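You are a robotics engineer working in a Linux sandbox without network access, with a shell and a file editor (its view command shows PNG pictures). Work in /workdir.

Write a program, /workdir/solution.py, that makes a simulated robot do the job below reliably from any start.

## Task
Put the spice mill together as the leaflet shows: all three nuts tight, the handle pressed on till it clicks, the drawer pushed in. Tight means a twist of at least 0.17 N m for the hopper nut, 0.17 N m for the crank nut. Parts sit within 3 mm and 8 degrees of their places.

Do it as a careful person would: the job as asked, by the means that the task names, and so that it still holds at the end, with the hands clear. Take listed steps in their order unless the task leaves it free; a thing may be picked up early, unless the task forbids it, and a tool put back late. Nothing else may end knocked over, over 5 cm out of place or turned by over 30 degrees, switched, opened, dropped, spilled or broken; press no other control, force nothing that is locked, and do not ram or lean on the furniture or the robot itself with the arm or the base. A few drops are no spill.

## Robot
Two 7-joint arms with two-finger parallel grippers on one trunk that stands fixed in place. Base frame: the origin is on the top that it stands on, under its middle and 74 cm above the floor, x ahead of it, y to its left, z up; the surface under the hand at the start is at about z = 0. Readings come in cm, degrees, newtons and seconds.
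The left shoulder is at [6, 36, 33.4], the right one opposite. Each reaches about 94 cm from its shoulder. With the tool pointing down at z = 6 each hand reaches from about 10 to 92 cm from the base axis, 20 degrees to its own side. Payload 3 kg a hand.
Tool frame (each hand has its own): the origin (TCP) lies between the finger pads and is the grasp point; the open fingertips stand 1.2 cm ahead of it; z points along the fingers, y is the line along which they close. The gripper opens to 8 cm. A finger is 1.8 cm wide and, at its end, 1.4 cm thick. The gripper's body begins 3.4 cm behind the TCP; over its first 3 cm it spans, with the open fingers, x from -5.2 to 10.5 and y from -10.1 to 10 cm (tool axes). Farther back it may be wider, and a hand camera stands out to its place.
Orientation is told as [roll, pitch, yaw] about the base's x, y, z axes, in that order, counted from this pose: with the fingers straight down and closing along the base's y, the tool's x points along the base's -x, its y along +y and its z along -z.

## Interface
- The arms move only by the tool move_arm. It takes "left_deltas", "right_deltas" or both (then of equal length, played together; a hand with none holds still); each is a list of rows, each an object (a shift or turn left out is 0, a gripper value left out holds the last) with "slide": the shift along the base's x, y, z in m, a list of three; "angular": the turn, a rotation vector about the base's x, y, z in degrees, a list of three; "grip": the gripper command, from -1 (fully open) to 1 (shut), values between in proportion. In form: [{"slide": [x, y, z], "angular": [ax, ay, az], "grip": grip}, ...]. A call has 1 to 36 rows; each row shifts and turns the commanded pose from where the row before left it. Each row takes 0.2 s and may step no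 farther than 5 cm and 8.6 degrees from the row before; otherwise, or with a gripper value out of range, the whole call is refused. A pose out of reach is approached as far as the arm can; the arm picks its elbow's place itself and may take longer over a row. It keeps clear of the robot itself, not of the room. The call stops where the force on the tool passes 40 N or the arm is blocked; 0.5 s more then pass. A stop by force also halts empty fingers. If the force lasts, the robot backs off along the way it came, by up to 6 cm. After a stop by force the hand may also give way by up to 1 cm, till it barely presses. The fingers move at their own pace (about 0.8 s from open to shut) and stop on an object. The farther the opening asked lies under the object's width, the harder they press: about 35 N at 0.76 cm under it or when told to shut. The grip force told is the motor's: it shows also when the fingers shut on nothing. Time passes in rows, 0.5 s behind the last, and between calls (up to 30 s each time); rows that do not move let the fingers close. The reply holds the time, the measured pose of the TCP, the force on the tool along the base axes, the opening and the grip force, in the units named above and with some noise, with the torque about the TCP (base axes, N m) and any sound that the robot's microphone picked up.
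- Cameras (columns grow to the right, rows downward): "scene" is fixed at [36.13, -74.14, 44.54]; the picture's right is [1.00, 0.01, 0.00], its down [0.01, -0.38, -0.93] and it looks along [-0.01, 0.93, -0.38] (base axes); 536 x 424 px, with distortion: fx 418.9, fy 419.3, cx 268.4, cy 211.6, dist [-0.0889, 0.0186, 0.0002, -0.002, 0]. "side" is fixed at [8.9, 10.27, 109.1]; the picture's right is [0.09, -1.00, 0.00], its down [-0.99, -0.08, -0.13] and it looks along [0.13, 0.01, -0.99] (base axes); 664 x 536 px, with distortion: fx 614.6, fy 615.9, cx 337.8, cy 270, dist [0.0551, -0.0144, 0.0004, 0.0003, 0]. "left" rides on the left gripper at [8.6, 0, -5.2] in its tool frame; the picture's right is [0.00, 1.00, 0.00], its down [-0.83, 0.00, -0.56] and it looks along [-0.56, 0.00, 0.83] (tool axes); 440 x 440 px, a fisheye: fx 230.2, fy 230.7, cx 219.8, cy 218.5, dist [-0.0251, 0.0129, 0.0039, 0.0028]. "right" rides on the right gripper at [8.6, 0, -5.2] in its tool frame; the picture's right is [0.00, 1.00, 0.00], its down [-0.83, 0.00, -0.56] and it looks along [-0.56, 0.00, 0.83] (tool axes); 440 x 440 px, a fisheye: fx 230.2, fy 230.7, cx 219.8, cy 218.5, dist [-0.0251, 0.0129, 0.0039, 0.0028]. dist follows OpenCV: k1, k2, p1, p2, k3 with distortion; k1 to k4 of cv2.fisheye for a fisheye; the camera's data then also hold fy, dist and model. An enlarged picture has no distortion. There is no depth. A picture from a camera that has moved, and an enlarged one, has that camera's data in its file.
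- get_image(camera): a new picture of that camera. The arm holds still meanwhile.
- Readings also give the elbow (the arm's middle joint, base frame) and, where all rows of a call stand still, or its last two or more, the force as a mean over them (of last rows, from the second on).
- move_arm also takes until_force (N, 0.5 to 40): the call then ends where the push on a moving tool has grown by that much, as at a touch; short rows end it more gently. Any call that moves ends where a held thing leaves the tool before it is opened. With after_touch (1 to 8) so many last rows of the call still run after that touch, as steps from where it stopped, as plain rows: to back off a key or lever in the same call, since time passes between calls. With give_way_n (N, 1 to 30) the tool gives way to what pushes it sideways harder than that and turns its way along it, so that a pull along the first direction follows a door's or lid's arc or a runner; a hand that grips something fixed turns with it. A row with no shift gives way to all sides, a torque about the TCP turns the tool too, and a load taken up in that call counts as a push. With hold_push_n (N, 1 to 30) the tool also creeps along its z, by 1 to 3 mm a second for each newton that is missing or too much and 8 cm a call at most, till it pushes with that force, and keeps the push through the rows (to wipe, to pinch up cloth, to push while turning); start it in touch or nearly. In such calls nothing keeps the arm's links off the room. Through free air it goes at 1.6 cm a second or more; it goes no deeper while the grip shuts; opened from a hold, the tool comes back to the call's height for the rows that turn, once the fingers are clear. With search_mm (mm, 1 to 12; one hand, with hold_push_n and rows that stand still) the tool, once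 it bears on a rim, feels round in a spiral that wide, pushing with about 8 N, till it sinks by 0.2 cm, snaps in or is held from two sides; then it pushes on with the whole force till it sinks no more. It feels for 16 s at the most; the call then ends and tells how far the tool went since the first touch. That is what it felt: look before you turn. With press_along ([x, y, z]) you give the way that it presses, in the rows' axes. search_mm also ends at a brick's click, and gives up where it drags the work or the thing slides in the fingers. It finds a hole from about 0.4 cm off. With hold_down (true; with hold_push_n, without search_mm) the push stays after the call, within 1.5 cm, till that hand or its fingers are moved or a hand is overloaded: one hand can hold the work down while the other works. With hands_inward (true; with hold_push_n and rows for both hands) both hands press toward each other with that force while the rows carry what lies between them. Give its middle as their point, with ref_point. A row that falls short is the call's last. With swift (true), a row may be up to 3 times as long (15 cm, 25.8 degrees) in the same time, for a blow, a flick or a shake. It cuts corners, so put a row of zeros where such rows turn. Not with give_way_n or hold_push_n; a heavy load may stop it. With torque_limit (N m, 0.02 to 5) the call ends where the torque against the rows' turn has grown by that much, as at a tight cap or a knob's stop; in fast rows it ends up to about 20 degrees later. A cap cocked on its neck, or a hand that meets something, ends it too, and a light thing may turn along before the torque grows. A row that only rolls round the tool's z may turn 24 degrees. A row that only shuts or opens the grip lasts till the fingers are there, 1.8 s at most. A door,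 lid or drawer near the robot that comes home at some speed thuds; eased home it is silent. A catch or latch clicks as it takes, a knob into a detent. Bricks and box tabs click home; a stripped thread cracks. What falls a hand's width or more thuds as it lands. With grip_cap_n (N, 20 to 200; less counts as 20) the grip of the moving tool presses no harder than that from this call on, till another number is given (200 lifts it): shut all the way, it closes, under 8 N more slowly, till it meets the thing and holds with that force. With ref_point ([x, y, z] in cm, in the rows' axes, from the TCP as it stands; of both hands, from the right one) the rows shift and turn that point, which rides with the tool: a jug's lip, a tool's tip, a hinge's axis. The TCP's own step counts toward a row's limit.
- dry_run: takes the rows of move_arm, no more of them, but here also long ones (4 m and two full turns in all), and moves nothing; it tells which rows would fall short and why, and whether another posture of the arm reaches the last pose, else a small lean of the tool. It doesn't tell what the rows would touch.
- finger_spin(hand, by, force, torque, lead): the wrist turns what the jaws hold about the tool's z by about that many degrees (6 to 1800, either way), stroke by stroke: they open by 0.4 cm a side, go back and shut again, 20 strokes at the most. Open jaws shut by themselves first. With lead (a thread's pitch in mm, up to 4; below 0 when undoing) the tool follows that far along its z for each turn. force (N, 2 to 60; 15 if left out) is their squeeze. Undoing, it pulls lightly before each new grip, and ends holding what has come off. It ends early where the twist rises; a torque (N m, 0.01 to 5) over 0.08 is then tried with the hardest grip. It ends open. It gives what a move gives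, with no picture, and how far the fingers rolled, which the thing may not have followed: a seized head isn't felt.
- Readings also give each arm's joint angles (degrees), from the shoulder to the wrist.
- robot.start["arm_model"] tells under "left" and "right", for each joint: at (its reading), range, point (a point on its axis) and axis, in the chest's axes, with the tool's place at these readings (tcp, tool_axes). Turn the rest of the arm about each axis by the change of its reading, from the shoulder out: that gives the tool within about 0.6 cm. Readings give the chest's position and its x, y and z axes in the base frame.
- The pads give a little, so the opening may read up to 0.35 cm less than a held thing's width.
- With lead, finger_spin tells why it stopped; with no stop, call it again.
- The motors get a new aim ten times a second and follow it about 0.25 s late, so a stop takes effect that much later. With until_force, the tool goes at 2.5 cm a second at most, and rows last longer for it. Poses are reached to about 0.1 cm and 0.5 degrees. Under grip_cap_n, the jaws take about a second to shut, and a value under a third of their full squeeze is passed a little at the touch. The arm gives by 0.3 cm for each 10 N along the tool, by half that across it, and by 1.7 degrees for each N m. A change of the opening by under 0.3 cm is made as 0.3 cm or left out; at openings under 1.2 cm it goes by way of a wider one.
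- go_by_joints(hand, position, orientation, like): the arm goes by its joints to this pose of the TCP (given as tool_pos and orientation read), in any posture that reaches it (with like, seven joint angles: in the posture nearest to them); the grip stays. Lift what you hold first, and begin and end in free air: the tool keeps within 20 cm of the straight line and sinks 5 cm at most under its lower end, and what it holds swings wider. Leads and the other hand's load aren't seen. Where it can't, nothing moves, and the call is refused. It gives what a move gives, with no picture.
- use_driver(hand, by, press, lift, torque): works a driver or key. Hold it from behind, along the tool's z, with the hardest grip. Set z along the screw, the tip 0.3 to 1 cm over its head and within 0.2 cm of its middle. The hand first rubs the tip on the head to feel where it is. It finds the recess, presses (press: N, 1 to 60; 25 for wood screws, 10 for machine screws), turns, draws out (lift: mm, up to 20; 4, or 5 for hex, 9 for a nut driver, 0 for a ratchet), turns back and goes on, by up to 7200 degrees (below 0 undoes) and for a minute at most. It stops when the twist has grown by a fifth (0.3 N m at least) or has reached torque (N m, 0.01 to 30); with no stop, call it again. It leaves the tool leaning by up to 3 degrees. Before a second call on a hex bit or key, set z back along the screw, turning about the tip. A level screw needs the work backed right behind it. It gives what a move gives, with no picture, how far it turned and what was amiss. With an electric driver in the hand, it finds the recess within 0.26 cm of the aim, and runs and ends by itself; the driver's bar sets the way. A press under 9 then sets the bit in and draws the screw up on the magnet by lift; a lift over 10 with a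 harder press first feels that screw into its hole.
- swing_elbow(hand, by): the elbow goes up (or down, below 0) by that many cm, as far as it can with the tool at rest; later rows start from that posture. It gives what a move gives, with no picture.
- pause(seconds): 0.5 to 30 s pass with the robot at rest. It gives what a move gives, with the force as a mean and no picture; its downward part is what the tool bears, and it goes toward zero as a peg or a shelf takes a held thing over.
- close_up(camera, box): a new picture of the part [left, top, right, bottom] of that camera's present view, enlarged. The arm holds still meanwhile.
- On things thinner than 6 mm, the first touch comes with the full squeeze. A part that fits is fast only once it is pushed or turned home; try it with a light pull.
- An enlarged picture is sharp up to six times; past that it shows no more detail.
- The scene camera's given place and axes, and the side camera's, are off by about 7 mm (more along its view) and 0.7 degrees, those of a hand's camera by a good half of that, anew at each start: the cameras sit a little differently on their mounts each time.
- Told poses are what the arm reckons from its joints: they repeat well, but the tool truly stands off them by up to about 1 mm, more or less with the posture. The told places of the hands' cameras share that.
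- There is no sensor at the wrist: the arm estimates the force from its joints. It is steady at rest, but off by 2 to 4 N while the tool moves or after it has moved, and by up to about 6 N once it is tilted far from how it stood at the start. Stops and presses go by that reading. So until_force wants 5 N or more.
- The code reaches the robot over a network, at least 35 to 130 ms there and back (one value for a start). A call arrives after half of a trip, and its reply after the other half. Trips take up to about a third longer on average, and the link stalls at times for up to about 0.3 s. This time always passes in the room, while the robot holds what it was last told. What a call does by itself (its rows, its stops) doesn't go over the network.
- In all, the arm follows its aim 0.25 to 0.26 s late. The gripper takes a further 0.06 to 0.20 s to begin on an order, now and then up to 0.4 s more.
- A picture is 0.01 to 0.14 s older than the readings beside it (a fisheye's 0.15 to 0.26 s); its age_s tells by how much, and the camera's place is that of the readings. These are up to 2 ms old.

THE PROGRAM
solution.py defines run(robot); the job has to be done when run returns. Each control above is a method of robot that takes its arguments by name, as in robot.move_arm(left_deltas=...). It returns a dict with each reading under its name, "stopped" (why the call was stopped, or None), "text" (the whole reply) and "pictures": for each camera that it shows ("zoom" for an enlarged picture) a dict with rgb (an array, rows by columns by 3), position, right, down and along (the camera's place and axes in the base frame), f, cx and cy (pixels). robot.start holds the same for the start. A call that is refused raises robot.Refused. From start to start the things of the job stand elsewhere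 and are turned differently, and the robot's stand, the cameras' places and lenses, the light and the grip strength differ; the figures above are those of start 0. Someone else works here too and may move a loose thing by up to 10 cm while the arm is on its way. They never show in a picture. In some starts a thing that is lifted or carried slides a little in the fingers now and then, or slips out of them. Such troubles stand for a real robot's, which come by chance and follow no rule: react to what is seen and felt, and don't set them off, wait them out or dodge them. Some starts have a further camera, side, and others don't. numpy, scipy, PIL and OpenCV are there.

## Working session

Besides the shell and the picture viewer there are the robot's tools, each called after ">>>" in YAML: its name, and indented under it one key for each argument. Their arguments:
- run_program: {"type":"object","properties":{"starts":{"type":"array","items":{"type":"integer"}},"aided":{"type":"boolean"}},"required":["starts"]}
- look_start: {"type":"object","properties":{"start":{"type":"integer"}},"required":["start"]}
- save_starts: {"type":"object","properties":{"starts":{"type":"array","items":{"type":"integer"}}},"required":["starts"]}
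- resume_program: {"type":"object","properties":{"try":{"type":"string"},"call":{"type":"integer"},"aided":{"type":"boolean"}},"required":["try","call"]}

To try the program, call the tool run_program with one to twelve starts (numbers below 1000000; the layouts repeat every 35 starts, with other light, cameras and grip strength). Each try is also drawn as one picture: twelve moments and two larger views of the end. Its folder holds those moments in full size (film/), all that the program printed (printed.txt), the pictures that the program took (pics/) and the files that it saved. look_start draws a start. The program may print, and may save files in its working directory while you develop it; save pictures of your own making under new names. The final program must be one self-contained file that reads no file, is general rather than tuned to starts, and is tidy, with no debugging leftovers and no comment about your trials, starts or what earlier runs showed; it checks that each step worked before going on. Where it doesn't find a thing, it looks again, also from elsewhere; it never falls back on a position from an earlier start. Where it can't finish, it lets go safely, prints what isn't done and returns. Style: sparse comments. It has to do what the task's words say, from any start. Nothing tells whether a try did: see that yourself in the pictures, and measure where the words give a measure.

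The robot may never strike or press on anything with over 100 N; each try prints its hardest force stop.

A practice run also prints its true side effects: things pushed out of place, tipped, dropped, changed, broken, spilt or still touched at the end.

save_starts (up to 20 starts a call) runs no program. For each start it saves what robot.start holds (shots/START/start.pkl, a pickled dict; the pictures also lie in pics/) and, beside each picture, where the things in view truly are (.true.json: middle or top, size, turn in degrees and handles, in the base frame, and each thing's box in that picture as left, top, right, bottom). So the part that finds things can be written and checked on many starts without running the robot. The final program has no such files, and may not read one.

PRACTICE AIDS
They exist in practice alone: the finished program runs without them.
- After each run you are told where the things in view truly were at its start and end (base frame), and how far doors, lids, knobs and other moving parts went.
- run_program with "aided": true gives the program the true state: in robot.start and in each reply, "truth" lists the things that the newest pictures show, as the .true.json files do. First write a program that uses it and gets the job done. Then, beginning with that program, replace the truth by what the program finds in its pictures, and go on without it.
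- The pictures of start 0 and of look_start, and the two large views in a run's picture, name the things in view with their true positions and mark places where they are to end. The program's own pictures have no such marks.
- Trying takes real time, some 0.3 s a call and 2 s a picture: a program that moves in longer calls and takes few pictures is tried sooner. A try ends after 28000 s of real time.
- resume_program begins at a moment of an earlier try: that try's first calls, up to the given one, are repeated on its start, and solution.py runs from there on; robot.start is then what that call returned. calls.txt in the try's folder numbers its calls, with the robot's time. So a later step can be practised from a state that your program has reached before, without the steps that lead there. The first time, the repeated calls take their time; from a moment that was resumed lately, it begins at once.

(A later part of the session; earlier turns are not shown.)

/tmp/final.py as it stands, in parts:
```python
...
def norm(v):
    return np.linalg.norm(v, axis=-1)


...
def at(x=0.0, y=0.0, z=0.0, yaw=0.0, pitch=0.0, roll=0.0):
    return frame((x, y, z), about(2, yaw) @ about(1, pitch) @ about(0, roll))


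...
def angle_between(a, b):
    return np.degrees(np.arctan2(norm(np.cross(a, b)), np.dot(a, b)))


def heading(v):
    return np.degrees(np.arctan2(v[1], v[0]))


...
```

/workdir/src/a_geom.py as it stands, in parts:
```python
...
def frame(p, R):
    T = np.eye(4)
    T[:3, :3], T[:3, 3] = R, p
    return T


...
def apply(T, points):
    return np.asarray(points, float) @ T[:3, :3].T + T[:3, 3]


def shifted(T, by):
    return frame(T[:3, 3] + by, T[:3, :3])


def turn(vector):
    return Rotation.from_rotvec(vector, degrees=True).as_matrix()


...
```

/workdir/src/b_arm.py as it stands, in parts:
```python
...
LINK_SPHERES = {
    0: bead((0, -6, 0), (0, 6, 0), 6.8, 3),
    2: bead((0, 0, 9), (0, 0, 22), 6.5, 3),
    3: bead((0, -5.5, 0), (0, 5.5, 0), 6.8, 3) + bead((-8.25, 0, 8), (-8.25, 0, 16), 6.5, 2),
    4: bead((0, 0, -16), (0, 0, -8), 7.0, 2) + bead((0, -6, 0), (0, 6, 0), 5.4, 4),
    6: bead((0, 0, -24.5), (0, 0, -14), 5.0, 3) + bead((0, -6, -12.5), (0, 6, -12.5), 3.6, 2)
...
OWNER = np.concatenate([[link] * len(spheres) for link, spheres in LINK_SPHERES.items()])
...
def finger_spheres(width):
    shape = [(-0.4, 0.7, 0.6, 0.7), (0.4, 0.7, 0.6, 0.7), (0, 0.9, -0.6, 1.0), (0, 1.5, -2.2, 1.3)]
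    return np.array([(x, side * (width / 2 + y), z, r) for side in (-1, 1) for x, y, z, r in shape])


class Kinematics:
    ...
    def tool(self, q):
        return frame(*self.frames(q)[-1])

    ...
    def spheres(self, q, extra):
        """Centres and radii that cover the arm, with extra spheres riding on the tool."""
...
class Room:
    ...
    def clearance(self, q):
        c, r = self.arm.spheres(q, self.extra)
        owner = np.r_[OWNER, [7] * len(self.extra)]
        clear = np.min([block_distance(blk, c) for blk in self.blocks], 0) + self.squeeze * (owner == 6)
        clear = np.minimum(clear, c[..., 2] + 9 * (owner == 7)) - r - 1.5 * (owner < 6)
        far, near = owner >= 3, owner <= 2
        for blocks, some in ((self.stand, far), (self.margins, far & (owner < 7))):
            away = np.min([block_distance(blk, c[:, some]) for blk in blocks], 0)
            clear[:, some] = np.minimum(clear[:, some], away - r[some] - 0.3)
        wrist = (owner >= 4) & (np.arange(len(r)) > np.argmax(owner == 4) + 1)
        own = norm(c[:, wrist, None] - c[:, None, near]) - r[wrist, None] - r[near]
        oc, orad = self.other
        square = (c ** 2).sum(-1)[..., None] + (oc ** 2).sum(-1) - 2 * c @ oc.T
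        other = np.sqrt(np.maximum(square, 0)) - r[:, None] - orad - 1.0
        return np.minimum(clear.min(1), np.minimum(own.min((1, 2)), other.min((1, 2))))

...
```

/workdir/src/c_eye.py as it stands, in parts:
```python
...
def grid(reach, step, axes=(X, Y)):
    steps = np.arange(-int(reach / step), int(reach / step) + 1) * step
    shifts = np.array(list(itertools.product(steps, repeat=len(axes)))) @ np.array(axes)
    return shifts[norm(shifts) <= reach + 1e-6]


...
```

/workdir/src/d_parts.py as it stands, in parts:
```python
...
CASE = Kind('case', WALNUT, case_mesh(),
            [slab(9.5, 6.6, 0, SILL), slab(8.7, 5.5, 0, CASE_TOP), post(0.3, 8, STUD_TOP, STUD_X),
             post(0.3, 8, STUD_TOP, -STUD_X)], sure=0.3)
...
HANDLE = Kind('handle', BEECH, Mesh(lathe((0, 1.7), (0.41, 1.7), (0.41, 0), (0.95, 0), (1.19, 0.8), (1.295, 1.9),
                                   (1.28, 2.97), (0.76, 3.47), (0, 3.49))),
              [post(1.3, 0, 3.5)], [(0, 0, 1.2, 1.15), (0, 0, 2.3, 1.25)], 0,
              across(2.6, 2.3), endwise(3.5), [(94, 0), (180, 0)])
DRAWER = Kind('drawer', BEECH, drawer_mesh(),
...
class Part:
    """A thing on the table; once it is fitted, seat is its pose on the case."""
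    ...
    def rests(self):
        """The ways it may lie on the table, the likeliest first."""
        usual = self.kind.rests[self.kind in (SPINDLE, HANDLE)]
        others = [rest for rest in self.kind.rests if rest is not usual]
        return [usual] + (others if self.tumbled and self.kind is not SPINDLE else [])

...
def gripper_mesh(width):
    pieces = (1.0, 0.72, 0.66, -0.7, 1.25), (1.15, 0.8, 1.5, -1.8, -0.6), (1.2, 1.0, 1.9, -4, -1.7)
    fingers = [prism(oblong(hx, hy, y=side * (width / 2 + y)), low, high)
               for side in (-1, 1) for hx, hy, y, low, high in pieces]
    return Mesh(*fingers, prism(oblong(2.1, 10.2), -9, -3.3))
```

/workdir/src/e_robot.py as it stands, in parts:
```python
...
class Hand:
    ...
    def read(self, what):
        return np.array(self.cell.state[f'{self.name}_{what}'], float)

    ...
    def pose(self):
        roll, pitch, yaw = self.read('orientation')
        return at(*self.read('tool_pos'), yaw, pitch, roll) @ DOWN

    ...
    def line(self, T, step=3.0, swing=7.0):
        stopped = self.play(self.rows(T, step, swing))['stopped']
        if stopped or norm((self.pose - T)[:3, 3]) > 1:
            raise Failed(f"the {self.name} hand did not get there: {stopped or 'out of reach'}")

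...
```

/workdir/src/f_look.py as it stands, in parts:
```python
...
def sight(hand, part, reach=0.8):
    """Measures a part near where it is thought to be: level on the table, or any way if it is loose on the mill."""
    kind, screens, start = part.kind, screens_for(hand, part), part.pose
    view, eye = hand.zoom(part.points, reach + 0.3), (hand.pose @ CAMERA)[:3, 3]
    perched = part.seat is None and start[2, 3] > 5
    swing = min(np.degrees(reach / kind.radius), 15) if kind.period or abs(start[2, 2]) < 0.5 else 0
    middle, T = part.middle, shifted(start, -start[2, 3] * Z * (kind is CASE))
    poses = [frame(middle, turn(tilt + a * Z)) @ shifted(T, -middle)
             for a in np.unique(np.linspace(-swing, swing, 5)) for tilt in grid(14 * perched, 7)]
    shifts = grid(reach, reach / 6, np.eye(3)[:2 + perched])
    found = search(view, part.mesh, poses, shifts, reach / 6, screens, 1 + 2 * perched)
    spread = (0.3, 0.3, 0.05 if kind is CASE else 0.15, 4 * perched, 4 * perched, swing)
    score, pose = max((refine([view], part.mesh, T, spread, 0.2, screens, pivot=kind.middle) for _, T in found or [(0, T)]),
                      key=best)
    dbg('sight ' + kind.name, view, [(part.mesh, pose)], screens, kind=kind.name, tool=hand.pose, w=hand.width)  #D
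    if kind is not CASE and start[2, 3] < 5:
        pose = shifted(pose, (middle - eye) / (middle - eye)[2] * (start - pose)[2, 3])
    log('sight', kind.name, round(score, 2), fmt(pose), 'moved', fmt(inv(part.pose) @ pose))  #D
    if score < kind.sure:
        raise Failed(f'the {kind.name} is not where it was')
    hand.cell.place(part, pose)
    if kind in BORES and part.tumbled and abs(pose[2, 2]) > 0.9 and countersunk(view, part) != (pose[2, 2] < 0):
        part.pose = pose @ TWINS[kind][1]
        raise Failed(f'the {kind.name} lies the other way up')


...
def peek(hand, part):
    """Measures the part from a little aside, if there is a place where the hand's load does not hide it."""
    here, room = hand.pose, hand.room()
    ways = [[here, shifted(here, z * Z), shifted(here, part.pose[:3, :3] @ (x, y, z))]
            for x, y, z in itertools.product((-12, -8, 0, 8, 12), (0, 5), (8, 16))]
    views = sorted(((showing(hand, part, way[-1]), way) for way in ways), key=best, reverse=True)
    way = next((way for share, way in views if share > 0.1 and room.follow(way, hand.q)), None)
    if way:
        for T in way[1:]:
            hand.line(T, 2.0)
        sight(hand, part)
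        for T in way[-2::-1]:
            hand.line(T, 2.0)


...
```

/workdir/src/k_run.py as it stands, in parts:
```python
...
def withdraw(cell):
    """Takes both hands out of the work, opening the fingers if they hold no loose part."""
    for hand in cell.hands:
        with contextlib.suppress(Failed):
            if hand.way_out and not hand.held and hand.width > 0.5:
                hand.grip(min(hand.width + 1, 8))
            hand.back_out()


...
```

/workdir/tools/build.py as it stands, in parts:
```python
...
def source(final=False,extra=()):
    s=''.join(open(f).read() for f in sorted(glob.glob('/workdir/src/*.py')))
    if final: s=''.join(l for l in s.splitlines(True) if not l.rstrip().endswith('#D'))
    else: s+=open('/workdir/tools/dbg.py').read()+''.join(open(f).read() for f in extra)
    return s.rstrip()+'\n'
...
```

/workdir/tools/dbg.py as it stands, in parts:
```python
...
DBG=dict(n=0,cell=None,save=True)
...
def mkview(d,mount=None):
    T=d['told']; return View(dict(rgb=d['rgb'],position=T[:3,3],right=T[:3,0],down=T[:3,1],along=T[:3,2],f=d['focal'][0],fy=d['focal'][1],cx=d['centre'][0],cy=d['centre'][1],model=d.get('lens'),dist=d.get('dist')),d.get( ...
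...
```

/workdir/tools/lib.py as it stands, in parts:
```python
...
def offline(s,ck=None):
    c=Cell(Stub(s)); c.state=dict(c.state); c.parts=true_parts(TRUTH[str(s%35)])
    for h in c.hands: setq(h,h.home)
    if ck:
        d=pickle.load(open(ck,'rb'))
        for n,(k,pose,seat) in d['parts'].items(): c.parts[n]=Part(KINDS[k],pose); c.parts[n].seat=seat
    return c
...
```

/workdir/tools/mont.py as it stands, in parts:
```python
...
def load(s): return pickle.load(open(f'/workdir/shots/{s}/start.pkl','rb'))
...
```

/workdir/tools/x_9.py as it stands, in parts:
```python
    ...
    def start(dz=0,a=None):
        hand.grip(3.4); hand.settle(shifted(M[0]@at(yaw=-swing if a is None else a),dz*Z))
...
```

```bash
cd /workdir/tools; sed -n 1,40p ../src/b_arm.py; cat > /tmp/t2.py <<'EOF'
from lib import *
c=offline(134); L,R=c.hands
print(L.name)
ql=np.array([-15.,-37.9,-1.6,123.3,-0.8,94.6,-16.2])
for qr in ([60.5,26.,20.5,128.1,-48.4,52.3,-28.1],[35.3,-15.5,50.6,138.6,-63.5,57.,-39.3]):
    qr=np.array(qr)
    a,ra=R.arm.spheres(qr,finger_spheres(.4)); b,rb=L.arm.spheres(ql,finger_spheres(8))
    d=norm(a[0][:,None]-b[0])-ra[:,None]-rb; i,j=np.unravel_index(d.argmin(),d.shape)
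    own=np.r_[OWNER,[7]*30]
    print(d.min().round(1),own[i],i,a[0][i].round(1),ra[i],own[j],j,b[0][j].round(1),rb[j], R.arm.tool(qr)[:3,3].round(1))
print(L.home.round(1), L.arm.tool(ql)[:3,3])
EOF
OMP_NUM_THREADS=1 PYTHONPATH=.:$PYTHONPATH python3 /tmp/t2.py; cd ..; grep -h "meet the other arm" runs/0[456]*/log.txt | cut -c1-200 | head; grep -l "meet the other arm" runs/0[456]*/log.txt
```

```text
# ---------------------------------------------------------------- arm model

LINKS = np.array([[0, 0, 0], [0, 0, 0], [0, 0, 0], [8.25, 0, 31.6], [-8.25, 0, 38.4], [0, 0, 0], [-8.8, 0, 20.7]])


def bead(a, b, radius, count):
    return [(*p, radius) for p in np.linspace(a, b, count)]


# Spheres (x, y, z, radius) in the frame of each joint; the last frame is the tool's.
LINK_SPHERES = {
    0: bead((0, -6, 0), (0, 6, 0), 6.8, 3),
    2: bead((0, 0, 9), (0, 0, 22), 6.5, 3),
    3: bead((0, -5.5, 0), (0, 5.5, 0), 6.8, 3) + bead((-8.25, 0, 8), (-8.25, 0, 16), 6.5, 2),
    4: bead((0, 0, -16), (0, 0, -8), 7.0, 2) + bead((0, -6, 0), (0, 6, 0), 5.4, 4),
    6: bead((0, 0, -24.5), (0, 0, -14), 5.0, 3) + bead((0, -6, -12.5), (0, 6, -12.5), 3.6, 2)
    + bead((0, -7.3, -8.2), (0, 7.3, -8.2), 3.4, 6) + bead((0, -8.4, -5.3), (0, 8.4, -5.3), 2.3, 11)
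    + [(x, y, -4.3, 0.9) for x in (-0.9, 0.9) for y in (-9.2, -6.5, 6.5, 9.2)]
    + [(-4.2, 0, -5.3, 1.3), (-3.0, 0, -7.8, 2.4), (5.5, 0, -8.2, 1.6), (9.2, -0.5, -6.6, 1.6), (9.2, 0.5, -6.6, 1.6)],
}
OWNER = np.concatenate([[link] * len(spheres) for link, spheres in LINK_SPHERES.items()])
LINK_RADII = np.concatenate([np.array(spheres)[:, 3] for spheres in LINK_SPHERES.values()])


def finger_spheres(width):
    shape = [(-0.4, 0.7, 0.6, 0.7), (0.4, 0.7, 0.6, 0.7), (0, 0.9, -0.6, 1.0), (0, 1.5, -2.2, 1.3)]
    return np.array([(x, side * (width / 2 + y), z, r) for side in (-1, 1) for x, y, z, r in shape])


class Kinematics:
    def __init__(self, model, chest):
        self.shoulder = chest + model['point'][0]
        limit = np.array([125, 100, 115, 176, 142, 155, 166])[:, None]
        self.range = np.clip(np.array(model['range'], float), -limit, limit)
        self.sign = np.where(np.arange(7) % 2, 1.0, np.sign(model['axis'][0][2]))

    def frames(self, q):
        b = np.asarray(q, float) * self.sign
        p, R, out = self.shoulder + np.zeros(b.shape[:-1] + (3,)), np.eye(3), []
left
2.5 6 17 [ 8.9 17.1 27.9] 5.0 0 0 [ 7.5 30.2 33.4] 6.8 [19.2 10.5  6.7]
6.1 6 22 [14.7 17.6 41. ] 3.4 0 0 [ 7.5 30.2 33.4] 6.8 [21.5 11.7 34.8]
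[-14.4 -37.9  -1.9 123.3  -1.2  94.6 -16. ] [37.98347018 46.00131316 54.00357216]
[22s #23] move_arm says ['left hand out of reach, approached as far as the arm can: row 2 (row 2: the arm would meet the other arm; short by 1.6 cm and 0.0 degrees)']
[1042s #759] move_arm says ['left hand out of reach, approached as far as the arm can: row 5 (row 5: the arm would meet the other arm; short by 0.9 cm and 1.0 degrees)']
[1408s #1004] move_arm says ['left hand out of reach, approached as far as the arm can: row 2 (row 2: the arm would meet the other arm; short by 0.5 cm and 0.0 degrees)']
[1409s #1005] move_arm says ['left hand out of reach, approached as far as the arm can: row 1 (row 1: the arm would meet the other arm; short by 0.4 cm and 0.0 degrees)']
[1410s #1006] move_arm says ['left hand out of reach, approached as far as the arm can: row 1 (row 1: the arm would meet the other arm; short by 1.7 cm and 0.0 degrees)']
[12s #4] left 180 -15 0 model 12.25 | left hand would fall short: row 2 (row 2: the arm would meet the other arm; short by 12.2 cm and 0.0 degrees; no clear posture reaches the last pose from here)
[904s #717] move_arm says ['left hand out of reach, approached as far as the arm can: row 8 (row 8: the arm would meet the other arm; short by 0.4 cm and 0.0 degrees)']
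[381s #307] move_arm says ['right hand out of reach, approached as far as the arm can: row 7 (row 7: the arm would meet the other arm; short by 0.6 cm and 0.0 degrees)']
[1552s #1073] move_arm says ['right hand out of reach, approached as far as the arm can: row 3 (row 3: the arm would meet the other arm; short by 1.8 cm and 0.0 degrees)']
[1610s #1113] move_arm says ['right hand out of reach, approached as far as the arm can: row 3 (row 3: the arm would meet the other arm; short by 1.8 cm and 0.0 degrees)']
runs/040_start16/log.txt
runs/041_start2/log.txt
runs/043_start16/log.txt
runs/045_start16/log.txt
runs/048_start23/log.txt
runs/057_start24/log.txt
runs/062_start134/log.txt
```

```bash
cd /workdir; for s in 108 116; do grep -n -e "STEP" -e "force on the tool passed\|40 N\|passe" runs/062_start$s/log.txt | cut -c1-200 | awk '!/STEP/{n++; if(n<=3)print; next} {if(n)print "  ("n" stops)"; n=0; s=$0} END{}' ; grep -c "stopped in row" runs/062_start$s/log.txt; done; grep "says" runs/062_start108/log.txt | grep -v "changed by as much" | cut -c1-260 | sed -n 1,12p
```

```text
40:[208s #130] move_arm says ['stopped in row 2 (right hand): the force on the tool passed its limit at 40 N (the readings are from after the stop); the commanded pose is now the measured one']
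42:[209s #131] move_arm says ['stopped in row 3 (right hand): the force on the tool passed its limit at 40 N (the readings are from after the stop); the commanded pose is now the measured one']
45:[211s #133] move_arm says ['stopped in row 2 (right hand): the force on the tool passed its limit at 40 N (the readings are from after the stop); the commanded pose is now the measured one']
  (19 stops)
38
43:[277s #127] move_arm says ['stopped in row 2 (right hand): the force on the tool passed its limit at 40 N (the readings are from after the stop); the commanded pose is now the measured one']
46:[280s #129] move_arm says ['stopped in row 3 (right hand): the force on the tool passed its limit at 40 N (the readings are from after the stop); the commanded pose is now the measured one']
49:[282s #131] move_arm says ['stopped in row 3 (right hand): the force on the tool passed its limit at 40 N (the readings are from after the stop); the commanded pose is now the measured one']
  (12 stops)
19
[208s #130] move_arm says ['stopped in row 2 (right hand): the force on the tool passed its limit at 40 N (the readings are from after the stop); the commanded pose is now the measured one']
[209s #131] move_arm says ['stopped in row 3 (right hand): the force on the tool passed its limit at 40 N (the readings are from after the stop); the commanded pose is now the measured one']
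[211s #133] move_arm says ['stopped in row 2 (right hand): the force on the tool passed its limit at 40 N (the readings are from after the stop); the commanded pose is now the measured one']
[212s #134] move_arm says ['stopped in row 3 (right hand): the force on the tool passed its limit at 40 N (the readings are from after the stop); the commanded pose is now the measured one']
[214s #135] move_arm says ['stopped in row 3 (right hand): the force on the tool passed its limit at 40 N (the readings are from after the stop); the commanded pose is now the measured one']
[215s #136] move_arm says ['stopped in row 3 (right hand): the force on the tool passed its limit at 40 N (the readings are from after the stop); the commanded pose is now the measured one']
[217s #138] move_arm says ['stopped in row 2 (right hand): the force on the tool passed its limit at 40 N (the readings are from after the stop); the commanded pose is now the measured one']
[218s #139] move_arm says ['stopped in row 3 (right hand): the force on the tool passed its limit at 40 N (the readings are from after the stop); the commanded pose is now the measured one']
[219s #140] move_arm says ['stopped in row 3 (right hand): the force on the tool passed its limit at 40 N (the readings are from after the stop); the commanded pose is now the measured one']
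[220s #141] move_arm says ['stopped in row 3 (right hand): the force on the tool passed its limit at 40 N (the readings are from after the stop); the commanded pose is now the measured one']
[222s #142] move_arm says ['stopped in row 3 (right hand): the force on the tool passed its limit at 40 N (the readings are from after the stop); the commanded pose is now the measured one']
[223s #143] move_arm says ['stopped in row 3 (right hand): the force on the tool passed its limit at 40 N (the readings are from after the stop); the commanded pose is now the measured one']
```

```bash
cd /workdir; sed -n 86,199p src/i_drawer.py; sed -n 34,50p runs/062_start108/log.txt | cut -c1-170 | grep -v says; grep "] drag" runs/062_start108/log.txt | cut -c1-170 | sed -n '5,12p'; echo; grep "] drag" runs/062_start116/log.txt | cut -c1-170 | sed -n '1,8p'; echo;  grep "] drag" runs/062_start120/log.txt | cut -c1-170 | sed -n '1,8p'
```

```text
        raise Failed('the drawer is not home')


# ---------------------------------------------------------------- making room round the case

def has_room(cell, pose):
    """Whether the mill can be built and its drawer put in with the case at this pose."""
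    if not 25 < pose[0, 3] < 46 or min(norm((pose[:3, 3] - hand.arm.shoulder)[:2]) for hand in cell.hands) < 27:
        return False
    lane = np.concatenate([apply(pose @ at(y=-out) @ DRAWER_SEAT, DRAWER.mesh.points) for out in (3, 7, DRAWER_OUT)])
    if gap(cell.stand + cell.parts['holder'].blocks + cell.parts['leaflet'].blocks, lane) < 3:
        return False
    parts = cell.parts
    cell.parts = {'case': Part(MILL, pose), 'drawer': Part(DRAWER), 'holder': parts['holder'], 'leaflet': parts['leaflet']}
    try:
        fitting = drawer_fitting(cell)
        plans = [hand.room(DRAWER.spread(width), alone=True).follow(way_in(fitting, DRAWER_SEAT, grasp))
                 for hand in cell.hands for grasp, width in grasps(DRAWER, fitting.pitches)]
        return sum(plan[0] < 2.5 for plan in plans if plan) >= 2 and any(plan[0] < 2.5 for plan in plan_closings(cell))
    finally:
        cell.parts = parts


def swept(route):
    outline = np.concatenate([lifted(oblong(9.5, 6.6), 0.5), lifted(oblong(8.7, 5.5), CASE_TOP)])
    outline = np.linspace(outline, outline[[1, 2, 3, 0, 5, 6, 7, 4]], 12).reshape(-1, 3)
    return np.concatenate([apply(blend(A, B, s), outline) for A, B in zip(route, route[1:])
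                           for s in np.linspace(0, 1, int(norm((A - B)[:3, 3]) / 1.5) + 2)])


def plan_room(cell, stuck):
    """The easiest route for the case to a place with room, or None, and the loose parts that lie in its way."""
    start, plans = cell.case.pose, []
    loose = [part for part in cell.loose if part.kind is not SPINDLE and part not in stuck]
    low = [blk for part in (cell.parts['holder'], *stuck) for blk in part.blocks]
    things = [cell.stand + cell.parts['leaflet'].blocks, low] + [part.blocks for part in loose]
    now = np.array([gap(blocks, swept([start, start])) for blocks in things])
    wanted = np.minimum(now - 0.3, [4, 2.3] + [4] * len(loose))
    for shift in grid(26, 2):
        goal = shifted(start, shift)
        if 26 < goal[0, 3] < 45:
            crowded = [gap(blocks, swept([goal, goal])) for blocks in things] < wanted
            for via in ([], [shifted(start, shift * X)], [shifted(start, shift * Y)]) if not crowded[:2].any() else ():
                route = [start, *via, goal]
                points = swept(route)
                hit = crowded | ([gap(blocks, points) for blocks in things] < np.minimum(wanted, 1.8))
                if not hit[:2].any():
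                    length = np.abs(shift).sum() + 1 if via else norm(shift)
                    plans.append((length + 10 * hit.sum(), route, list(itertools.compress(loose, hit[2:]))))
    suits = {}
    for _, route, in_way in sorted(plans, key=best):
        goal = route[-1]
        key = tuple(goal[:2, 3].round(1))
        if key not in suits:
            suits[key] = all(has_room(cell, shifted(goal, error)) for error in (0 * X, X, -X, Y, -Y))
        if suits[key] and plan_drag(cell, route):
            return route, in_way
    return None, []


def plan_drag(cell, route):
    """A hand, its pose on the case and its first posture for drawing the case along this route, or None."""
    plans = []
    for hand, yaw in itertools.product(cell.hands, range(30, 360, 60)):
        hook = at(z=CASE_TOP - 0.15, yaw=yaw) @ DOWN
        poses = [pose @ hook for pose in route]
        plan = hand.room(1.3, (cell.case,), alone=True).follow([back(poses[0], 6), *poses, back(poses[-1], 6)])
        if plan:
            sideways = max(abs(unit((B - A)[:3, 3]) @ A[:3, 0]) for A, B in zip(poses, poses[1:]))
            plans.append((plan[0] + 3 * sideways ** 2, hand, hook, plan[1][0]))
    return min(plans, key=best, default=None)


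def drag_case(cell, route):
    """Draws the bare case along by two fingers in its pocket, lifting them where they begin to wedge it down."""
    _, hand, hook, q = plan_drag(cell, route)
    park(hand.other)
    hand.grip(0)
    hand.travel(q, back(cell.case.pose @ hook, 6))
    sight(hand, cell.case)
    T = cell.case.pose @ hook
    hand.line(back(T, 2.5))
    if hand.touch(T, 0.4, 10) and norm((hand.pose - T)[:3, 3]) > 0.5:
        raise Failed('the fingers do not go into the pocket')
    hand.settle(T)
    hand.grip(1.3)
    hand.way_out = []
    for pose in route[1:]:
        for _ in range(int(norm((pose @ hook - hand.pose)[:2, 3]) * 2) + 4):
            left = (pose @ hook - hand.pose)[:3, 3] * (1, 1, 0)
            if norm(left) < 0.3:
                break
            rise = np.clip(0.025 * (hand.read('force')[2] + 3), -0.1, 0.4) - max(0, (hand.pose - T)[2, 3] - 0.5)
            hand.play(hand.rows(frame(hand.pose[:3, 3] + unit(left) * min(norm(left), 1) + rise * Z, T[:3, :3]), 0.4))
            log('drag', brief(cell.state, hand.name))  #D
    cell.place(cell.case, shifted(cell.case.pose, (hand.pose - T)[:3, 3] * (1, 1, 0)))
    hand.grip(0)
    hand.play([{'slide': [0, 0, 0.01]}] * 6)
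    sight(hand, cell.case, 1.5)


def make_room(cell, case):
    """Moves the case if the drawer would not go in where it stands, as far as that can be done."""
    stuck = []
    for _ in range(12):
        route, in_way = (None, []) if has_room(cell, case.pose) else plan_room(cell, stuck)
        if not route:
            return
        log('room', [T[:2, 3].round().tolist() for T in route], [part.kind.name for part in in_way])  #D
        reserved = [block(blend(A, B, s) @ at(z=5), (9.5, 6.6, 5)) for A, B in zip(route, route[1:]) for s in (0.3, 0.6, 1)]
        if not in_way:
            drag_case(cell, route)
        elif not any(clear(cell, part, reserved) for clear in (put_aside, push_out) for part in in_way):
            stuck += in_way
[180s #114] inspect handle 0.73 change [ 0.06 -0.06  0.02] ypr[0. 0. 0.] 
[185s #117] put pos[45.65, -33.5, 1.56] o[-0.1, -6.6, 120.3] F[0.4, -0.2, 1.6] M[-0.04, 0.15, 0.1] w2.46 g32.2
[188s #119] room [[19.0, 3.0], [27.0, 5.0]] []
[201s #124] sight case 0.79 [19.    2.76 -0.02] ypr[75.1  0.   0. ] moved [ 0.03 -0.09  0.04] ypr[0.3 0.  0. ]
[207s #129] drag pos[19.52, 2.92, 8.56] o[0.4, 0.1, 44.9] F[-13.6, -2.8, 0.4] M[-0.01, -0.22, -0.09] w1.18 g0.2
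[208s #130] drag pos[19.69, 2.94, 8.6] o[0.3, 0.1, 44.8] F[-1.8, 0.0, 1.2] M[-0.05, -0.11, -0.06] w1.28 g0.2
[209s #131] drag pos[19.85, 2.95, 8.6] o[0.3, 0.4, 44.7] F[-3.6, 0.8, 0.6] M[-0.11, -0.12, 0.02] w1.26 g0.1
[210s #132] drag pos[20.45, 3.01, 8.7] o[-0.3, 0.3, 45.0] F[-12.8, -5.7, 3.6] M[-0.17, -0.1, -0.18] w1.22 g0.0
[211s #133] drag pos[20.53, 3.04, 8.7] o[-0.3, 0.3, 45.0] F[-2.9, 0.3, 1.6] M[-0.12, -0.21, 0.09] w1.26 g0.0
[212s #134] drag pos[20.78, 3.09, 8.74] o[-0.1, 0.3, 45.2] F[-3.3, -0.3, 3.1] M[0.08, -0.39, 0.02] w1.23 g0.0
[214s #135] drag pos[20.97, 3.08, 8.81] o[-0.2, 0.6, 45.1] F[-2.9, -2.4, 3.0] M[0.06, -0.17, 0.08] w1.2 g0.1
[211s #133] drag pos[20.53, 3.04, 8.7] o[-0.3, 0.3, 45.0] F[-2.9, 0.3, 1.6] M[-0.12, -0.21, 0.09] w1.26 g0.0
[212s #134] drag pos[20.78, 3.09, 8.74] o[-0.1, 0.3, 45.2] F[-3.3, -0.3, 3.1] M[0.08, -0.39, 0.02] w1.23 g0.0
[214s #135] drag pos[20.97, 3.08, 8.81] o[-0.2, 0.6, 45.1] F[-2.9, -2.4, 3.0] M[0.06, -0.17, 0.08] w1.2 g0.1
[215s #136] drag pos[21.08, 3.11, 8.79] o[0.0, 0.4, 45.3] F[-2.9, -0.3, 1.0] M[0.01, -0.28, 0.08] w1.22 g0.0
[216s #137] drag pos[21.59, 3.23, 8.84] o[-0.1, 0.8, 45.4] F[-14.8, -9.5, 6.3] M[0.12, 0.03, 0.02] w1.22 g0.0
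[217s #138] drag pos[21.63, 3.25, 8.85] o[0.0, 0.5, 45.2] F[-2.9, -2.6, 2.5] M[0.03, -0.18, 0.1] w1.22 g0.0
[218s #139] drag pos[21.98, 3.28, 8.95] o[0.0, 0.8, 45.4] F[-2.2, -1.1, 1.5] M[0.06, -0.06, -0.01] w1.22 g0.1
[219s #140] drag pos[22.1, 3.28, 8.97] o[-0.2, 0.7, 45.5] F[-3.9, -1.1, 1.4] M[0.09, -0.26, -0.01] w1.22 g0.0

[274s #124] drag pos[27.02, -1.41, 8.61] o[0.3, -0.1, 25.6] F[-14.4, 9.6, 9.7] M[-0.13, -0.03, -0.33] w1.01 g0.0
[275s #125] drag pos[27.79, -2.19, 8.89] o[0.1, 0.1, 25.9] F[-11.6, 10.8, -0.1] M[-0.06, 0.01, -0.24] w1.04 g0.0
[276s #126] drag pos[28.5, -2.94, 8.98] o[-0.2, 0.0, 25.5] F[-11.4, 9.4, 0.3] M[-0.1, -0.08, 0.01] w1.08 g0.0
[277s #127] drag pos[28.52, -2.94, 8.98] o[-0.2, 0.0, 25.6] F[-0.6, 0.0, -0.7] M[0.06, -0.21, 0.01] w1.19 g0.1
[278s #128] drag pos[28.94, -3.42, 9.01] o[0.0, 0.0, 25.7] F[-11.7, 8.2, 1.2] M[-0.22, 0.22, -0.16] w0.86 g0.1
[280s #129] drag pos[29.2, -3.6, 9.08] o[0.1, 0.0, 25.5] F[-2.5, 3.1, -1.2] M[-0.01, -0.01, 0.0] w1.22 g0.1
[281s #130] drag pos[29.65, -4.19, 9.03] o[0.2, 0.1, 25.7] F[-10.8, 7.4, 4.1] M[-0.05, 0.08, -0.04] w0.65 g0.1
[282s #131] drag pos[29.96, -4.55, 9.08] o[0.3, 0.1, 25.6] F[-1.5, 4.7, -1.4] M[0.2, 0.08, 0.07] w1.01 g0.1

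[171s #109] drag pos[41.77, 4.03, 8.66] o[-0.4, 0.4, 123.2] F[11.8, 3.2, -0.4] M[-0.17, 0.09, -0.1] w1.22 g0.1
[172s #110] drag pos[40.84, 3.91, 8.82] o[-0.6, -0.2, 123.1] F[13.4, 5.5, -0.1] M[-0.12, 0.25, -0.06] w1.18 g0.1
[173s #111] drag pos[39.89, 3.7, 8.88] o[0.2, 0.0, 123.7] F[12.9, 4.3, 1.1] M[-0.08, -0.06, 0.05] w1.18 g0.1
[175s #112] drag pos[38.85, 3.5, 8.88] o[0.1, 0.0, 123.3] F[13.4, 1.6, 1.4] M[-0.1, 0.09, 0.12] w1.2 g0.0
[176s #113] drag pos[37.88, 3.34, 8.91] o[0.1, 0.0, 123.3] F[14.1, 0.8, 1.4] M[-0.12, 0.18, 0.22] w1.2 g0.0
[177s #114] drag pos[36.84, 3.17, 9.0] o[0.1, 0.0, 123.3] F[13.8, 0.8, -3.0] M[0.0, 0.06, 0.21] w1.18 g0.0
[178s #115] drag pos[35.9, 3.07, 9.06] o[0.0, 0.0, 123.4] F[16.6, 2.5, -0.4] M[-0.14, 0.14, 0.18] w1.18 g0.0
[180s #116] drag pos[35.01, 2.91, 9.05] o[0.1, 0.0, 123.3] F[17.3, 2.9, 2.0] M[-0.24, 0.27, 0.09] w1.17 g0.1
```

```bash
cd /workdir; for r in 045_start16 048_start23 057_start24; do grep -B3 -A1 "meet the other arm" runs/$r/log.txt | cut -c1-200 | head -5; echo; done; cat tools/x_5.py; grep -n CHECKPOINT runs/062_start108/log.txt | head -2; sed -n 1,84p src/i_drawer.py
```

```text
[5s #3] left 0 60 30 model 20.0 | left hand would fall short: row 2 (row 2: the arm would meet the robot's body; short by 9.0 cm and 0.0 degrees; no clear posture reaches the last pose from here)
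[12s #4] left 180 0 0 model 13.75 | left hand would fall short: row 2 (row 2: the arm would meet the robot's body; short by 13.5 cm and 0.0 degrees; no clear posture reaches the last pose from here)
[12s #4] left 180 0 30 model 14.5 | left hand would fall short: row 2 (row 2: the arm would meet the robot's body; short by 13.8 cm and 0.0 degrees; no clear posture reaches the last pose from here)
[12s #4] left 180 -15 0 model 12.25 | left hand would fall short: row 2 (row 2: the arm would meet the other arm; short by 12.2 cm and 0.0 degrees; no clear posture reaches the last pose from here)
[12s #4] left 180 -15 30 model 13.0 | left hand would fall short: row 2 (row 2: the arm would meet the robot's body; short by 12.4 cm and 0.0 degrees; no clear posture reaches the last pose from here)

[887s #705] MOVED crank nut 4.3 [17.8, -26.7, 1.0] -148.0 0 [[38.0, 46.0, 54.0], [20.0, -31.0, 8.0]]
[891s #711] found case 0.67 0.72 True [1.  0.4 1. ] RIGHT off 0.2 turned 1 [ 40. -14.]
[895s #713] REFUSED left it found no way there; nothing moved [ -7.8 -38.4  -6.1 123.4  -3.8  94.7 -12.8] [ 24.3   9.1  53.7 119.5  -3.1  68.5  20. ] [-14.9 -37.9  -1.7 123.3  -0.8  94.6 -16.2]
[904s #717] move_arm says ['left hand out of reach, approached as far as the arm can: row 8 (row 8: the arm would meet the other arm; short by 0.4 cm and 0.0 degrees)']
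[904s #720] found crank nut 0.68 0.79 True [1.   0.74 1.  ] FALSE off 3.8 turned 0 [ 18. -27.]

[372s #299] gripped pos[47.81, -42.3, 4.71] o[0.0, 20.0, -41.3] F[-1.5, -2.4, -3.0] M[0.18, -0.2, -0.24] w7.02 g24.8
[374s #302] inspect hopper 0.81 change [0.02 0.03 0.  ] ypr[0. 0. 0.] err 0.1 tilt 0/0
[378s #305] showing 0.06
[381s #307] move_arm says ['right hand out of reach, approached as far as the arm can: row 7 (row 7: the arm would meet the other arm; short by 0.6 cm and 0.0 degrees)']
[382s #309] sight case 0.69 [28.62  7.57  0.  ] ypr[99.  0.  0.] moved [-0.02 -0.06  0.03] ypr[-0.2  0.   0. ]

def run(robot):
    cell=make_cell(robot); steps=STEPS[FIRST:]
    try: assemble(cell,steps)
    except Failed as why: print(f'stopping: {why}')
    clear_away(cell)
    print('not done:',[t for t,_,_ in steps])
19:[103s #76] CHECKPOINT cal
88:[269s #177] CHECKPOINT 1


# ---------------------------------------------------------------- the drawer

DRAWER_SEAT, DRAWER_OUT, DRAWER_HALF = at(0, FRONT, SILL), 10.2, 5.6


def drawer_fitting(cell):
    way = [(0, -DRAWER_OUT, 3), (0, -DRAWER_OUT, 0.15), (0, -DRAWER_HALF, 0.15)]
    return Fitting(cell.case, [DRAWER_SEAT], (-30, -15, 0, 15, 30, 45), way)


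def pressing(point, way, R):
    """The tool's pose with these axes at which the shut fingers, going this way, meet a face at this point."""
    spheres = finger_spheres(0)
    tips = spheres[spheres[:, 2] > -1]
    reach = ((tips[:, :3] - 0.6 * Z) @ R.T @ way + tips[:, 3]).max()
    return frame(point - reach * way - 0.6 * R[:, 2], R)


def plan_closings(cell):
    """Ways to push the drawer home by its knob, as (cost, hand, first pose, last pose, posture).

    Before the robot's stand there may be room only if the fingers start steep and flatten out.
    """
    case = cell.case.pose
    way, knob = case[:3, 1], apply(case @ DRAWER_SEAT, (0, -2.85, 1.92))
    tilts = [(270, 45, 45), (270, 25, 45), (270, 12, 43), (270, 58, 58), (90, 15, 15), (90, 23, 23), (90, 31, 31)]
    rooms = [(hand, hand.room(0, (cell.parts['drawer'],), alone=True)) for hand in cell.hands]
    for swing, (yaw, *both), (hand, room) in itertools.product((0, -15, 15, -30, 30), tilts, rooms):
        start, T = (pressing(knob - out * way, way, (case @ at(yaw=swing, roll=tilt) @ at(yaw=yaw) @ DOWN)[:3, :3])
                    for out, tilt in zip((DRAWER_HALF + 1.2, 0), both))
        plan = room.follow([shifted(start, 4 * Z), start, shifted(T, 0.2 * way)])
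        if plan:
            yield plan[0] + (abs(swing) + np.ptp(both)) / 100, hand, start, T, plan[1][0]


def start_drawer(cell, part):
    """Slides the drawer half way in."""
    empty_hands(cell)
    fitting = drawer_fitting(cell)
    move = fetch(cell, part, fitting)
    hand, way = move.hand, cell.case.pose[:3, 1]
    home = line_up(move, cell.case, fitting.way[1])
    # Held a little low, the drawer's back end slides on the plinth, which is level with the opening's floor.
    tries = [(0, 0)] + [(x, z) for z in (-0.1, -0.35) for x in (0, 0.11, -0.11, 0.22, -0.22, 0.33, -0.33)]
    offsets = [x * cell.case.pose[:3, 0] + z * Z for x, z in tries]
    started = peck_in(hand, shifted(home, (2 - DRAWER_OUT) * way), way, offsets, 0.4)
    T = shifted(started, (DRAWER_OUT - 2 - DRAWER_HALF) * way)
    hand.touch(T, 0.3, 8)
    log('slid', (hand.pose - T)[:3, 3].round(2), brief(cell.state, hand.name))  #D
    out = DRAWER_HALF + (T - hand.pose)[:3, 3] @ way
    if out > DRAWER_HALF + 0.6:
        raise Failed('the drawer does not go in')
    part.seat = at(y=-out) @ DRAWER_SEAT
    let_go(hand, cell.case.pose @ part.seat, move.width + 1.2, retreat(hand.pose))
    tlog(cell, part)  #D


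def fit_drawer(cell, part):
    if part.seat is None:
        start_drawer(cell, part)
    plans = sorted(plan_closings(cell), key=best)
    if not plans:
        raise Failed('no way to push the drawer')
    _, hand, start, T, q = plans[min(part.pushes // 2, len(plans) - 1)]
    way = cell.case.pose[:3, 1]
    part.pushes += 1
    park(hand.other)
    hand.grip(0)
    hand.travel(q, shifted(start, 4 * Z))
    hand.line(start, 1.0)
    met = hand.touch(T, 0.2, 11) or hand.touch(shifted(T, 1.5 * way), 0.15, 10)
    log('closed', (hand.pose - T)[:3, 3] @ way, brief(cell.state, hand.name), fmt(inv(cell.case.pose) @ T @ DOWN))  #D
    part.seat = DRAWER_SEAT
    part.pose = cell.case.pose @ part.seat
    hand.way_out.append(start)
    hand.back_out()
    hand.grip(8)
    yaws = yaw_of(cell.case.pose) + np.array([30, 150, 60, 120, 0, 180, 90, -20, 200])
    hand = look_at(cell, part.pose[:3, 3] + 2 * Z, 26, 28, yaws)
    sight(hand, cell.case)
    out = offset_along(hand, part, -way, DRAWER_HALF + 1)
    tlog(cell, part)  #D
```

```bash
cd /workdir; cat > /tmp/e1.py <<'EOF'
S='/workdir/src/'
def s(f,a,b):
    t=open(S+f).read(); assert t.count(a)==1,(f,a,t.count(a)); open(S+f,'w').write(t.replace(a,b))
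s('d_parts.py','[(94, 0), (180, 0)])','[(94, 0), (84, 0), (180, 0)])')
s('f_look.py','''    perched = part.seat is None and start[2, 3] > 5
    swing = min(np.degrees(reach / kind.radius), 15) if kind.period or abs(start[2, 2]) < 0.5 else 0
    middle, T = part.middle, shifted(start, -start[2, 3] * Z * (kind is CASE))
    poses = [frame(middle, turn(tilt + a * Z)) @ shifted(T, -middle)
             for a in np.unique(np.linspace(-swing, swing, 5)) for tilt in grid(14 * perched, 7)]
''','''    perched, lying = part.seat is None and start[2, 3] > 5, abs(start[2, 2]) < 0.5
    swing = min(np.degrees(reach / kind.radius), 15) if kind.period or lying else 0
    # The handle's side is curved, so that it rocks.
    tilts = np.outer((-10, -5, 0, 5, 10), start[:3, 1]) if kind is HANDLE and lying else grid(14 * perched, 7)
    middle, T = part.middle, shifted(start, -start[2, 3] * Z * (kind is CASE))
    poses = [frame(middle, turn(tilt + a * Z)) @ shifted(T, -middle)
             for a in np.unique(np.linspace(-swing, swing, 5)) for tilt in tilts]
''')
s('f_look.py','''(middle - eye)[2] * (start - pose)[2, 3])''','''(middle - eye)[2] * apply(start - pose, kind.middle)[2])''')
s('f_look.py','''        for T in way[1:]:
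            hand.line(T, 2.0)
        sight(hand, part)
''','''        with contextlib.suppress(Failed):
            for T in way[1:]:
                hand.line(T, 2.0)
        sight(hand, part)
''')
s('b_arm.py','''        other = np.sqrt(np.maximum(square, 0)) - r[:, None] - orad - 1.0
''','''        keep_off = np.where(np.arange(len(orad)) < len(LINK_SPHERES[0]), 3.0, 1.0)
        other = np.sqrt(np.maximum(square, 0)) - r[:, None] - orad - keep_off
''')
EOF
python3 /tmp/e1.py; cat src/a_geom.py | sed -n 1,99p; sed -n '/^def search/,/^def fit/p' src/c_eye.py; cat tools/all.sh
```

```text
"""Assembles the spice mill with two arms. Lengths are in cm, angles in degrees."""
import collections
import contextlib
import copy
import functools
import itertools

import cv2
import numpy as np
from scipy.spatial.transform import Rotation

X, Y, Z = np.eye(3)
DOWN = np.diag([-1.0, 1.0, -1.0, 1.0])
HANDS = ('left', 'right')


class Failed(Exception):
    """A step did not work out."""


# ---------------------------------------------------------------- geometry

def best(scored):
    return scored[0]


def norm(v):
    return np.linalg.norm(v, axis=-1)


def unit(v):
    return v / (norm(v)[..., None] + 1e-12)


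def wrap(angle, period=360):
    return (angle + period / 2) % period - period / 2


def about(axis, angle):
    """Rotation matrices about the coordinate axis 0, 1 or 2."""
    a = np.radians(angle)
    j, k = (axis + 1) % 3, (axis + 2) % 3
    R = np.zeros(np.shape(a) + (3, 3))
    R[..., axis, axis] = 1
    R[..., j, j] = R[..., k, k] = np.cos(a)
    R[..., k, j] = np.sin(a)
    R[..., j, k] = -np.sin(a)
    return R


def frame(p, R):
    T = np.eye(4)
    T[:3, :3], T[:3, 3] = R, p
    return T


def at(x=0.0, y=0.0, z=0.0, yaw=0.0, pitch=0.0, roll=0.0):
    return frame((x, y, z), about(2, yaw) @ about(1, pitch) @ about(0, roll))


def inv(T):
    return frame(-T[:3, 3] @ T[:3, :3], T[:3, :3].T)


def apply(T, points):
    return np.asarray(points, float) @ T[:3, :3].T + T[:3, 3]


def shifted(T, by):
    return frame(T[:3, 3] + by, T[:3, :3])


def turn(vector):
    return Rotation.from_rotvec(vector, degrees=True).as_matrix()


def turn_between(A, B):
    return Rotation.from_matrix(B[:3, :3] @ A[:3, :3].T).as_rotvec(degrees=True)


def alike(A, B, shift, angle):
    return norm((A - B)[:3, 3]) < shift and norm(turn_between(A, B)) < angle


def angle_between(a, b):
    return np.degrees(np.arctan2(norm(np.cross(a, b)), np.dot(a, b)))


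def heading(v):
    return np.degrees(np.arctan2(v[1], v[0]))


def yaw_of(T):
    return heading(T[:3, 0])


def blend(A, B, s):
    return frame(A[:3, 3] + s * (B[:3, 3] - A[:3, 3]), turn(s * turn_between(A, B)) @ A[:3, :3])

def search(view, mesh, poses, shifts, step, screens=(), keep=1):
    """The poses, each tried with all these shifts, whose outlines best meet the view's edges, as (score, pose)."""
    eye, found = view.pose, []
    layers, shrink = view.ridges(step * view.focal[0] / norm(poses[0][:3, 3] - eye[:3, 3]))
    for T in poses:
        points, tangents = traced(view, mesh, T, screens, 90)
        if len(points) < 10:
            continue
        uv, normal = drawn(view, T, points, tangents)
        way = np.round(np.arctan2(normal[:, 1], normal[:, 0]) * 8 / np.pi).astype(int) % 8
        local = apply(inv(eye) @ T, points).astype(np.float32) + (shifts @ eye[:3, :3]).astype(np.float32)[:, None]
        cells = np.clip(view.pixels(local) / shrink + 1.5, 0, np.array(layers.shape[:0:-1]) - 1).astype(int)
        score = layers[way, cells[..., 1], cells[..., 0]].sum(1) / (len(points) + 5) * extent(uv)
        for _ in range(keep):
            top = score.argmax()
            found.append((score[top], shifted(T, shifts[top])))
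            score = np.where(norm(shifts - shifts[top]) > 2.1 * step, score, 0)
    return sorted(found, key=lambda item: -item[0])[:keep]


def refine(views, mesh, T, spread, reach=0.3, screens=(), axes=np.eye(3), pivot=(0, 0, 0)):
    """Fits a pose near T; spread is that of the shifts along and the turns about these axes."""
    centre = apply(T, pivot)

    def pose_of(x, _=None):
        R = turn(axes @ x[3:])
        return frame(centre + axes @ x[:3] + R @ (T[:3, 3] - centre), R @ T[:3, :3])

    x, score = fit(views, mesh, pose_of, np.maximum(spread, 1e-3), reach, screens)
    return score, pose_of(x)


def lifted(outline, z):
    return np.c_[outline, np.full(len(outline), z)]


def circle(radius, x=0.0, count=36):
    a = np.linspace(0, 2 * np.pi, count, endpoint=False)
    return np.c_[x + radius * np.cos(a), radius * np.sin(a)]


def oblong(hx, hy, rounding=0.0, x=0.0, y=0.0):
    arc = np.linspace(0, 90, 6) if rounding else np.array([45.0])
    a = np.radians(np.concatenate([arc + 90 * k for k in range(4)]))
    corner = np.repeat([(1, 1), (-1, 1), (-1, -1), (1, -1)], len(arc), 0) * (hx - rounding, hy - rounding)
    return corner + rounding * np.c_[np.cos(a), np.sin(a)] + (x, y)


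def polygon(angles, sides):
    """Where rays at these angles meet a convex outline given by its sides (heading, distance)."""
    a, (normal, distance) = np.radians(angles), np.array(sides, float).T
    r = 1 / (np.cos(a[:, None] - np.radians(normal)) / distance).max(1)
    return np.c_[r * np.cos(a), r * np.sin(a)]


def regular(angles, count, distance):
    return polygon(angles, [(360 / count * k, distance) for k in range(count)])


def stack(*layers):
    return [lifted(outline, z) for outline, z in layers]


def prism(outline, low, high):
    middle = 0 * outline + outline.mean(0)
    return stack((middle, low), (outline, low), (outline, high), (middle, high))


def lathe(*profile, x=0.0, count=36):
    return stack(*[(circle(r, x, count), z) for r, z in profile])

#!/bin/bash
# usage: all.sh flags starts...
f=$1; shift; a=(); b=(); i=0; for s in "$@"; do if (( i++ % 2 )); then b+=($s); else a+=($s); fi; done
cd /workdir/tools; export OMP_NUM_THREADS=1
python3 fake.py $f "${a[@]}" > /tmp/f0.txt 2>&1 & python3 fake.py $f "${b[@]}" > /tmp/f1.txt 2>&1; wait; sort -n /tmp/f0.txt /tmp/f1.txt | tr -d "'" | cut -c1-330
```

```bash
cd /workdir; cat > /tmp/e1.py <<'EOF'
S='/workdir/src/'
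def s(f,a,b):
    t=open(S+f).read(); assert t.count(a)==1,(f,a,t.count(a)); open(S+f,'w').write(t.replace(a,b))
s('f_look.py','''    # The handle's side is curved, so that it rocks.
    tilts = np.outer((-10, -5, 0, 5, 10), start[:3, 1]) if kind is HANDLE and lying else grid(14 * perched, 7)
''','''    tilts = grid(14 * perched, 7)
    if kind is HANDLE and lying and not perched:
        # Its side is curved, so that it rocks.
        tilts = np.outer(np.array([84, 89, 94]) - angle_between(start[:3, 2], Z), start[:3, 1])
''')
EOF
python3 /tmp/e1.py; cd tools; cat > /tmp/t1.py <<'EOF'
from lib import *
DBG['save']=False
log=lambda *a:None
import collections
class H:
    held=None
    def zoom(s,*a): return s.v
res=[]
for f in sorted(glob.glob('/workdir/runs/06[12]_start*/d*_sight_handle.pkl')):
    d=pickle.load(open(f,'rb')); h=H(); h.v=mkview(d); T=d['poses'][0]; h.screens=[(gripper_mesh(d['w']),d['tool'])]; h.pose=d['tool']; h.width=d['w']
    if abs(T[2,2])>.5: continue
    h.cell=H(); h.cell.parts={}; h.cell.place=lambda p,T:setattr(p,'pose',T)
    m=apply(T,HANDLE.middle); p=Part(HANDLE,at(m[0]+.2,m[1]-.2,0,heading(T[:3,2])+3)@HANDLE.rests[1])
    sc=[]; import lib; lib.log=lambda *a:sc.append(a[2])
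    try: sight(h,p)
    except Failed as e: pass
    print(f[14:-17],sc,round(angle_between(p.pose[:3,2],Z)),(p.middle-m).round(2))
EOF
OMP_NUM_THREADS=1 PYTHONPATH=.:$PYTHONPATH python3 /tmp/t1.py
```

```text
061_start13/d098 [np.float64(0.75)] 94 [0.03 0.01 0.04]
061_start76/d102 [np.float64(0.69)] 94 [0. 0. 0.]
061_start78/d100 [np.float64(0.51)] 89 [ 0.03  0.04 -0.04]
061_start78/d103 [np.float64(0.78)] 94 [-0.01 -0.01 -0.01]
061_start79/d104 [np.float64(0.59)] 84 [ 0.01 -0.03 -0.03]
061_start80/d100 [np.float64(0.69)] 94 [-0.01  0.   -0.11]
061_start80/d107 [np.float64(0.68)] 94 [ 0.01 -0.02  0.02]
061_start84/d106 [np.float64(0.66)] 94 [ 0.05  0.01 -0.05]
061_start88/d100 [np.float64(0.56)] 89 [-0.    0.02 -0.03]
061_start88/d103 [np.float64(0.81)] 94 [-0.02 -0.04 -0.02]
061_start89/d097 [np.float64(0.75)] 94 [0.   0.02 0.01]
061_start89/d100 [np.float64(0.72)] 94 [0.08 0.   0.04]
061_start90/d096 [np.float64(0.7)] 94 [ 0.01 -0.    0.02]
061_start91/d103 [np.float64(0.56)] 89 [ 0.03 -0.05 -0.05]
061_start91/d106 [np.float64(0.61)] 94 [ 0.09 -0.05  0.06]
062_start105/d102 [np.float64(0.7)] 89 [ 0.04 -0.03 -0.02]
062_start106/d119 [np.float64(0.72)] 94 [ 0.    0.   -0.03]
062_start106/d122 [np.float64(0.74)] 94 [-0.06  0.    0.07]
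062_start108/d027 [np.float64(0.67)] 94 [0.05 0.01 0.06]
062_start108/d117 [np.float64(0.7)] 94 [-0.02  0.03  0.03]
062_start116/d107 [np.float64(0.49)] 84 [-0.    0.   -0.05]
062_start116/d110 [np.float64(0.64)] 84 [ 0.43  0.   -0.16]
062_start116/d116 [np.float64(0.64)] 84 [ 0.44  0.01 -0.18]
062_start116/d122 [np.float64(0.66)] 84 [ 0.44  0.01 -0.17]
062_start120/d120 [np.float64(0.73)] 94 [ 0.03  0.   -0.03]
062_start127/d106 [np.float64(0.73)] 89 [-0.    0.06 -0.05]
062_start127/d109 [np.float64(0.67)] 84 [-0.51  0.33  0.  ]
062_start127/d115 [np.float64(0.33)] 94 [ 0.2  -0.2  -0.02]
062_start127/d121 [np.float64(0.38)] 94 [ 0.2  -0.2  -0.04]
062_start127/d127 [np.float64(0.35)] 94 [ 0.2  -0.2  -0.02]
062_start127/d133 [np.float64(0.36)] 94 [ 0.2  -0.2  -0.04]
062_start127/d139 [np.float64(0.36)] 94 [ 0.2  -0.2  -0.02]
062_start127/d145 [np.float64(0.51)] 84 [-0.57  0.29 -0.01]
062_start127/d152 [np.float64(0.36)] 94 [ 0.2 -0.2 -0. ]
062_start127/d158 [np.float64(0.55)] 84 [-0.53  0.31  0.01]
062_start127/d165 [np.float64(0.67)] 84 [-0.02  0.02  0.02]
062_start131/d113 [np.float64(0.77)] 94 [-0.01  0.    0.01]
062_start134/d112 [np.float64(0.73)] 94 [-0.   -0.01  0.01]
062_start136/d101 [np.float64(0.56)] 89 [-0.   -0.05  0.02]
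062_start136/d104 [np.float64(0.8)] 94 [ 0.05 -0.03  0.06]
062_start137/d094 [np.float64(0.69)] 94 [ 0.07  0.   -0.06]
```

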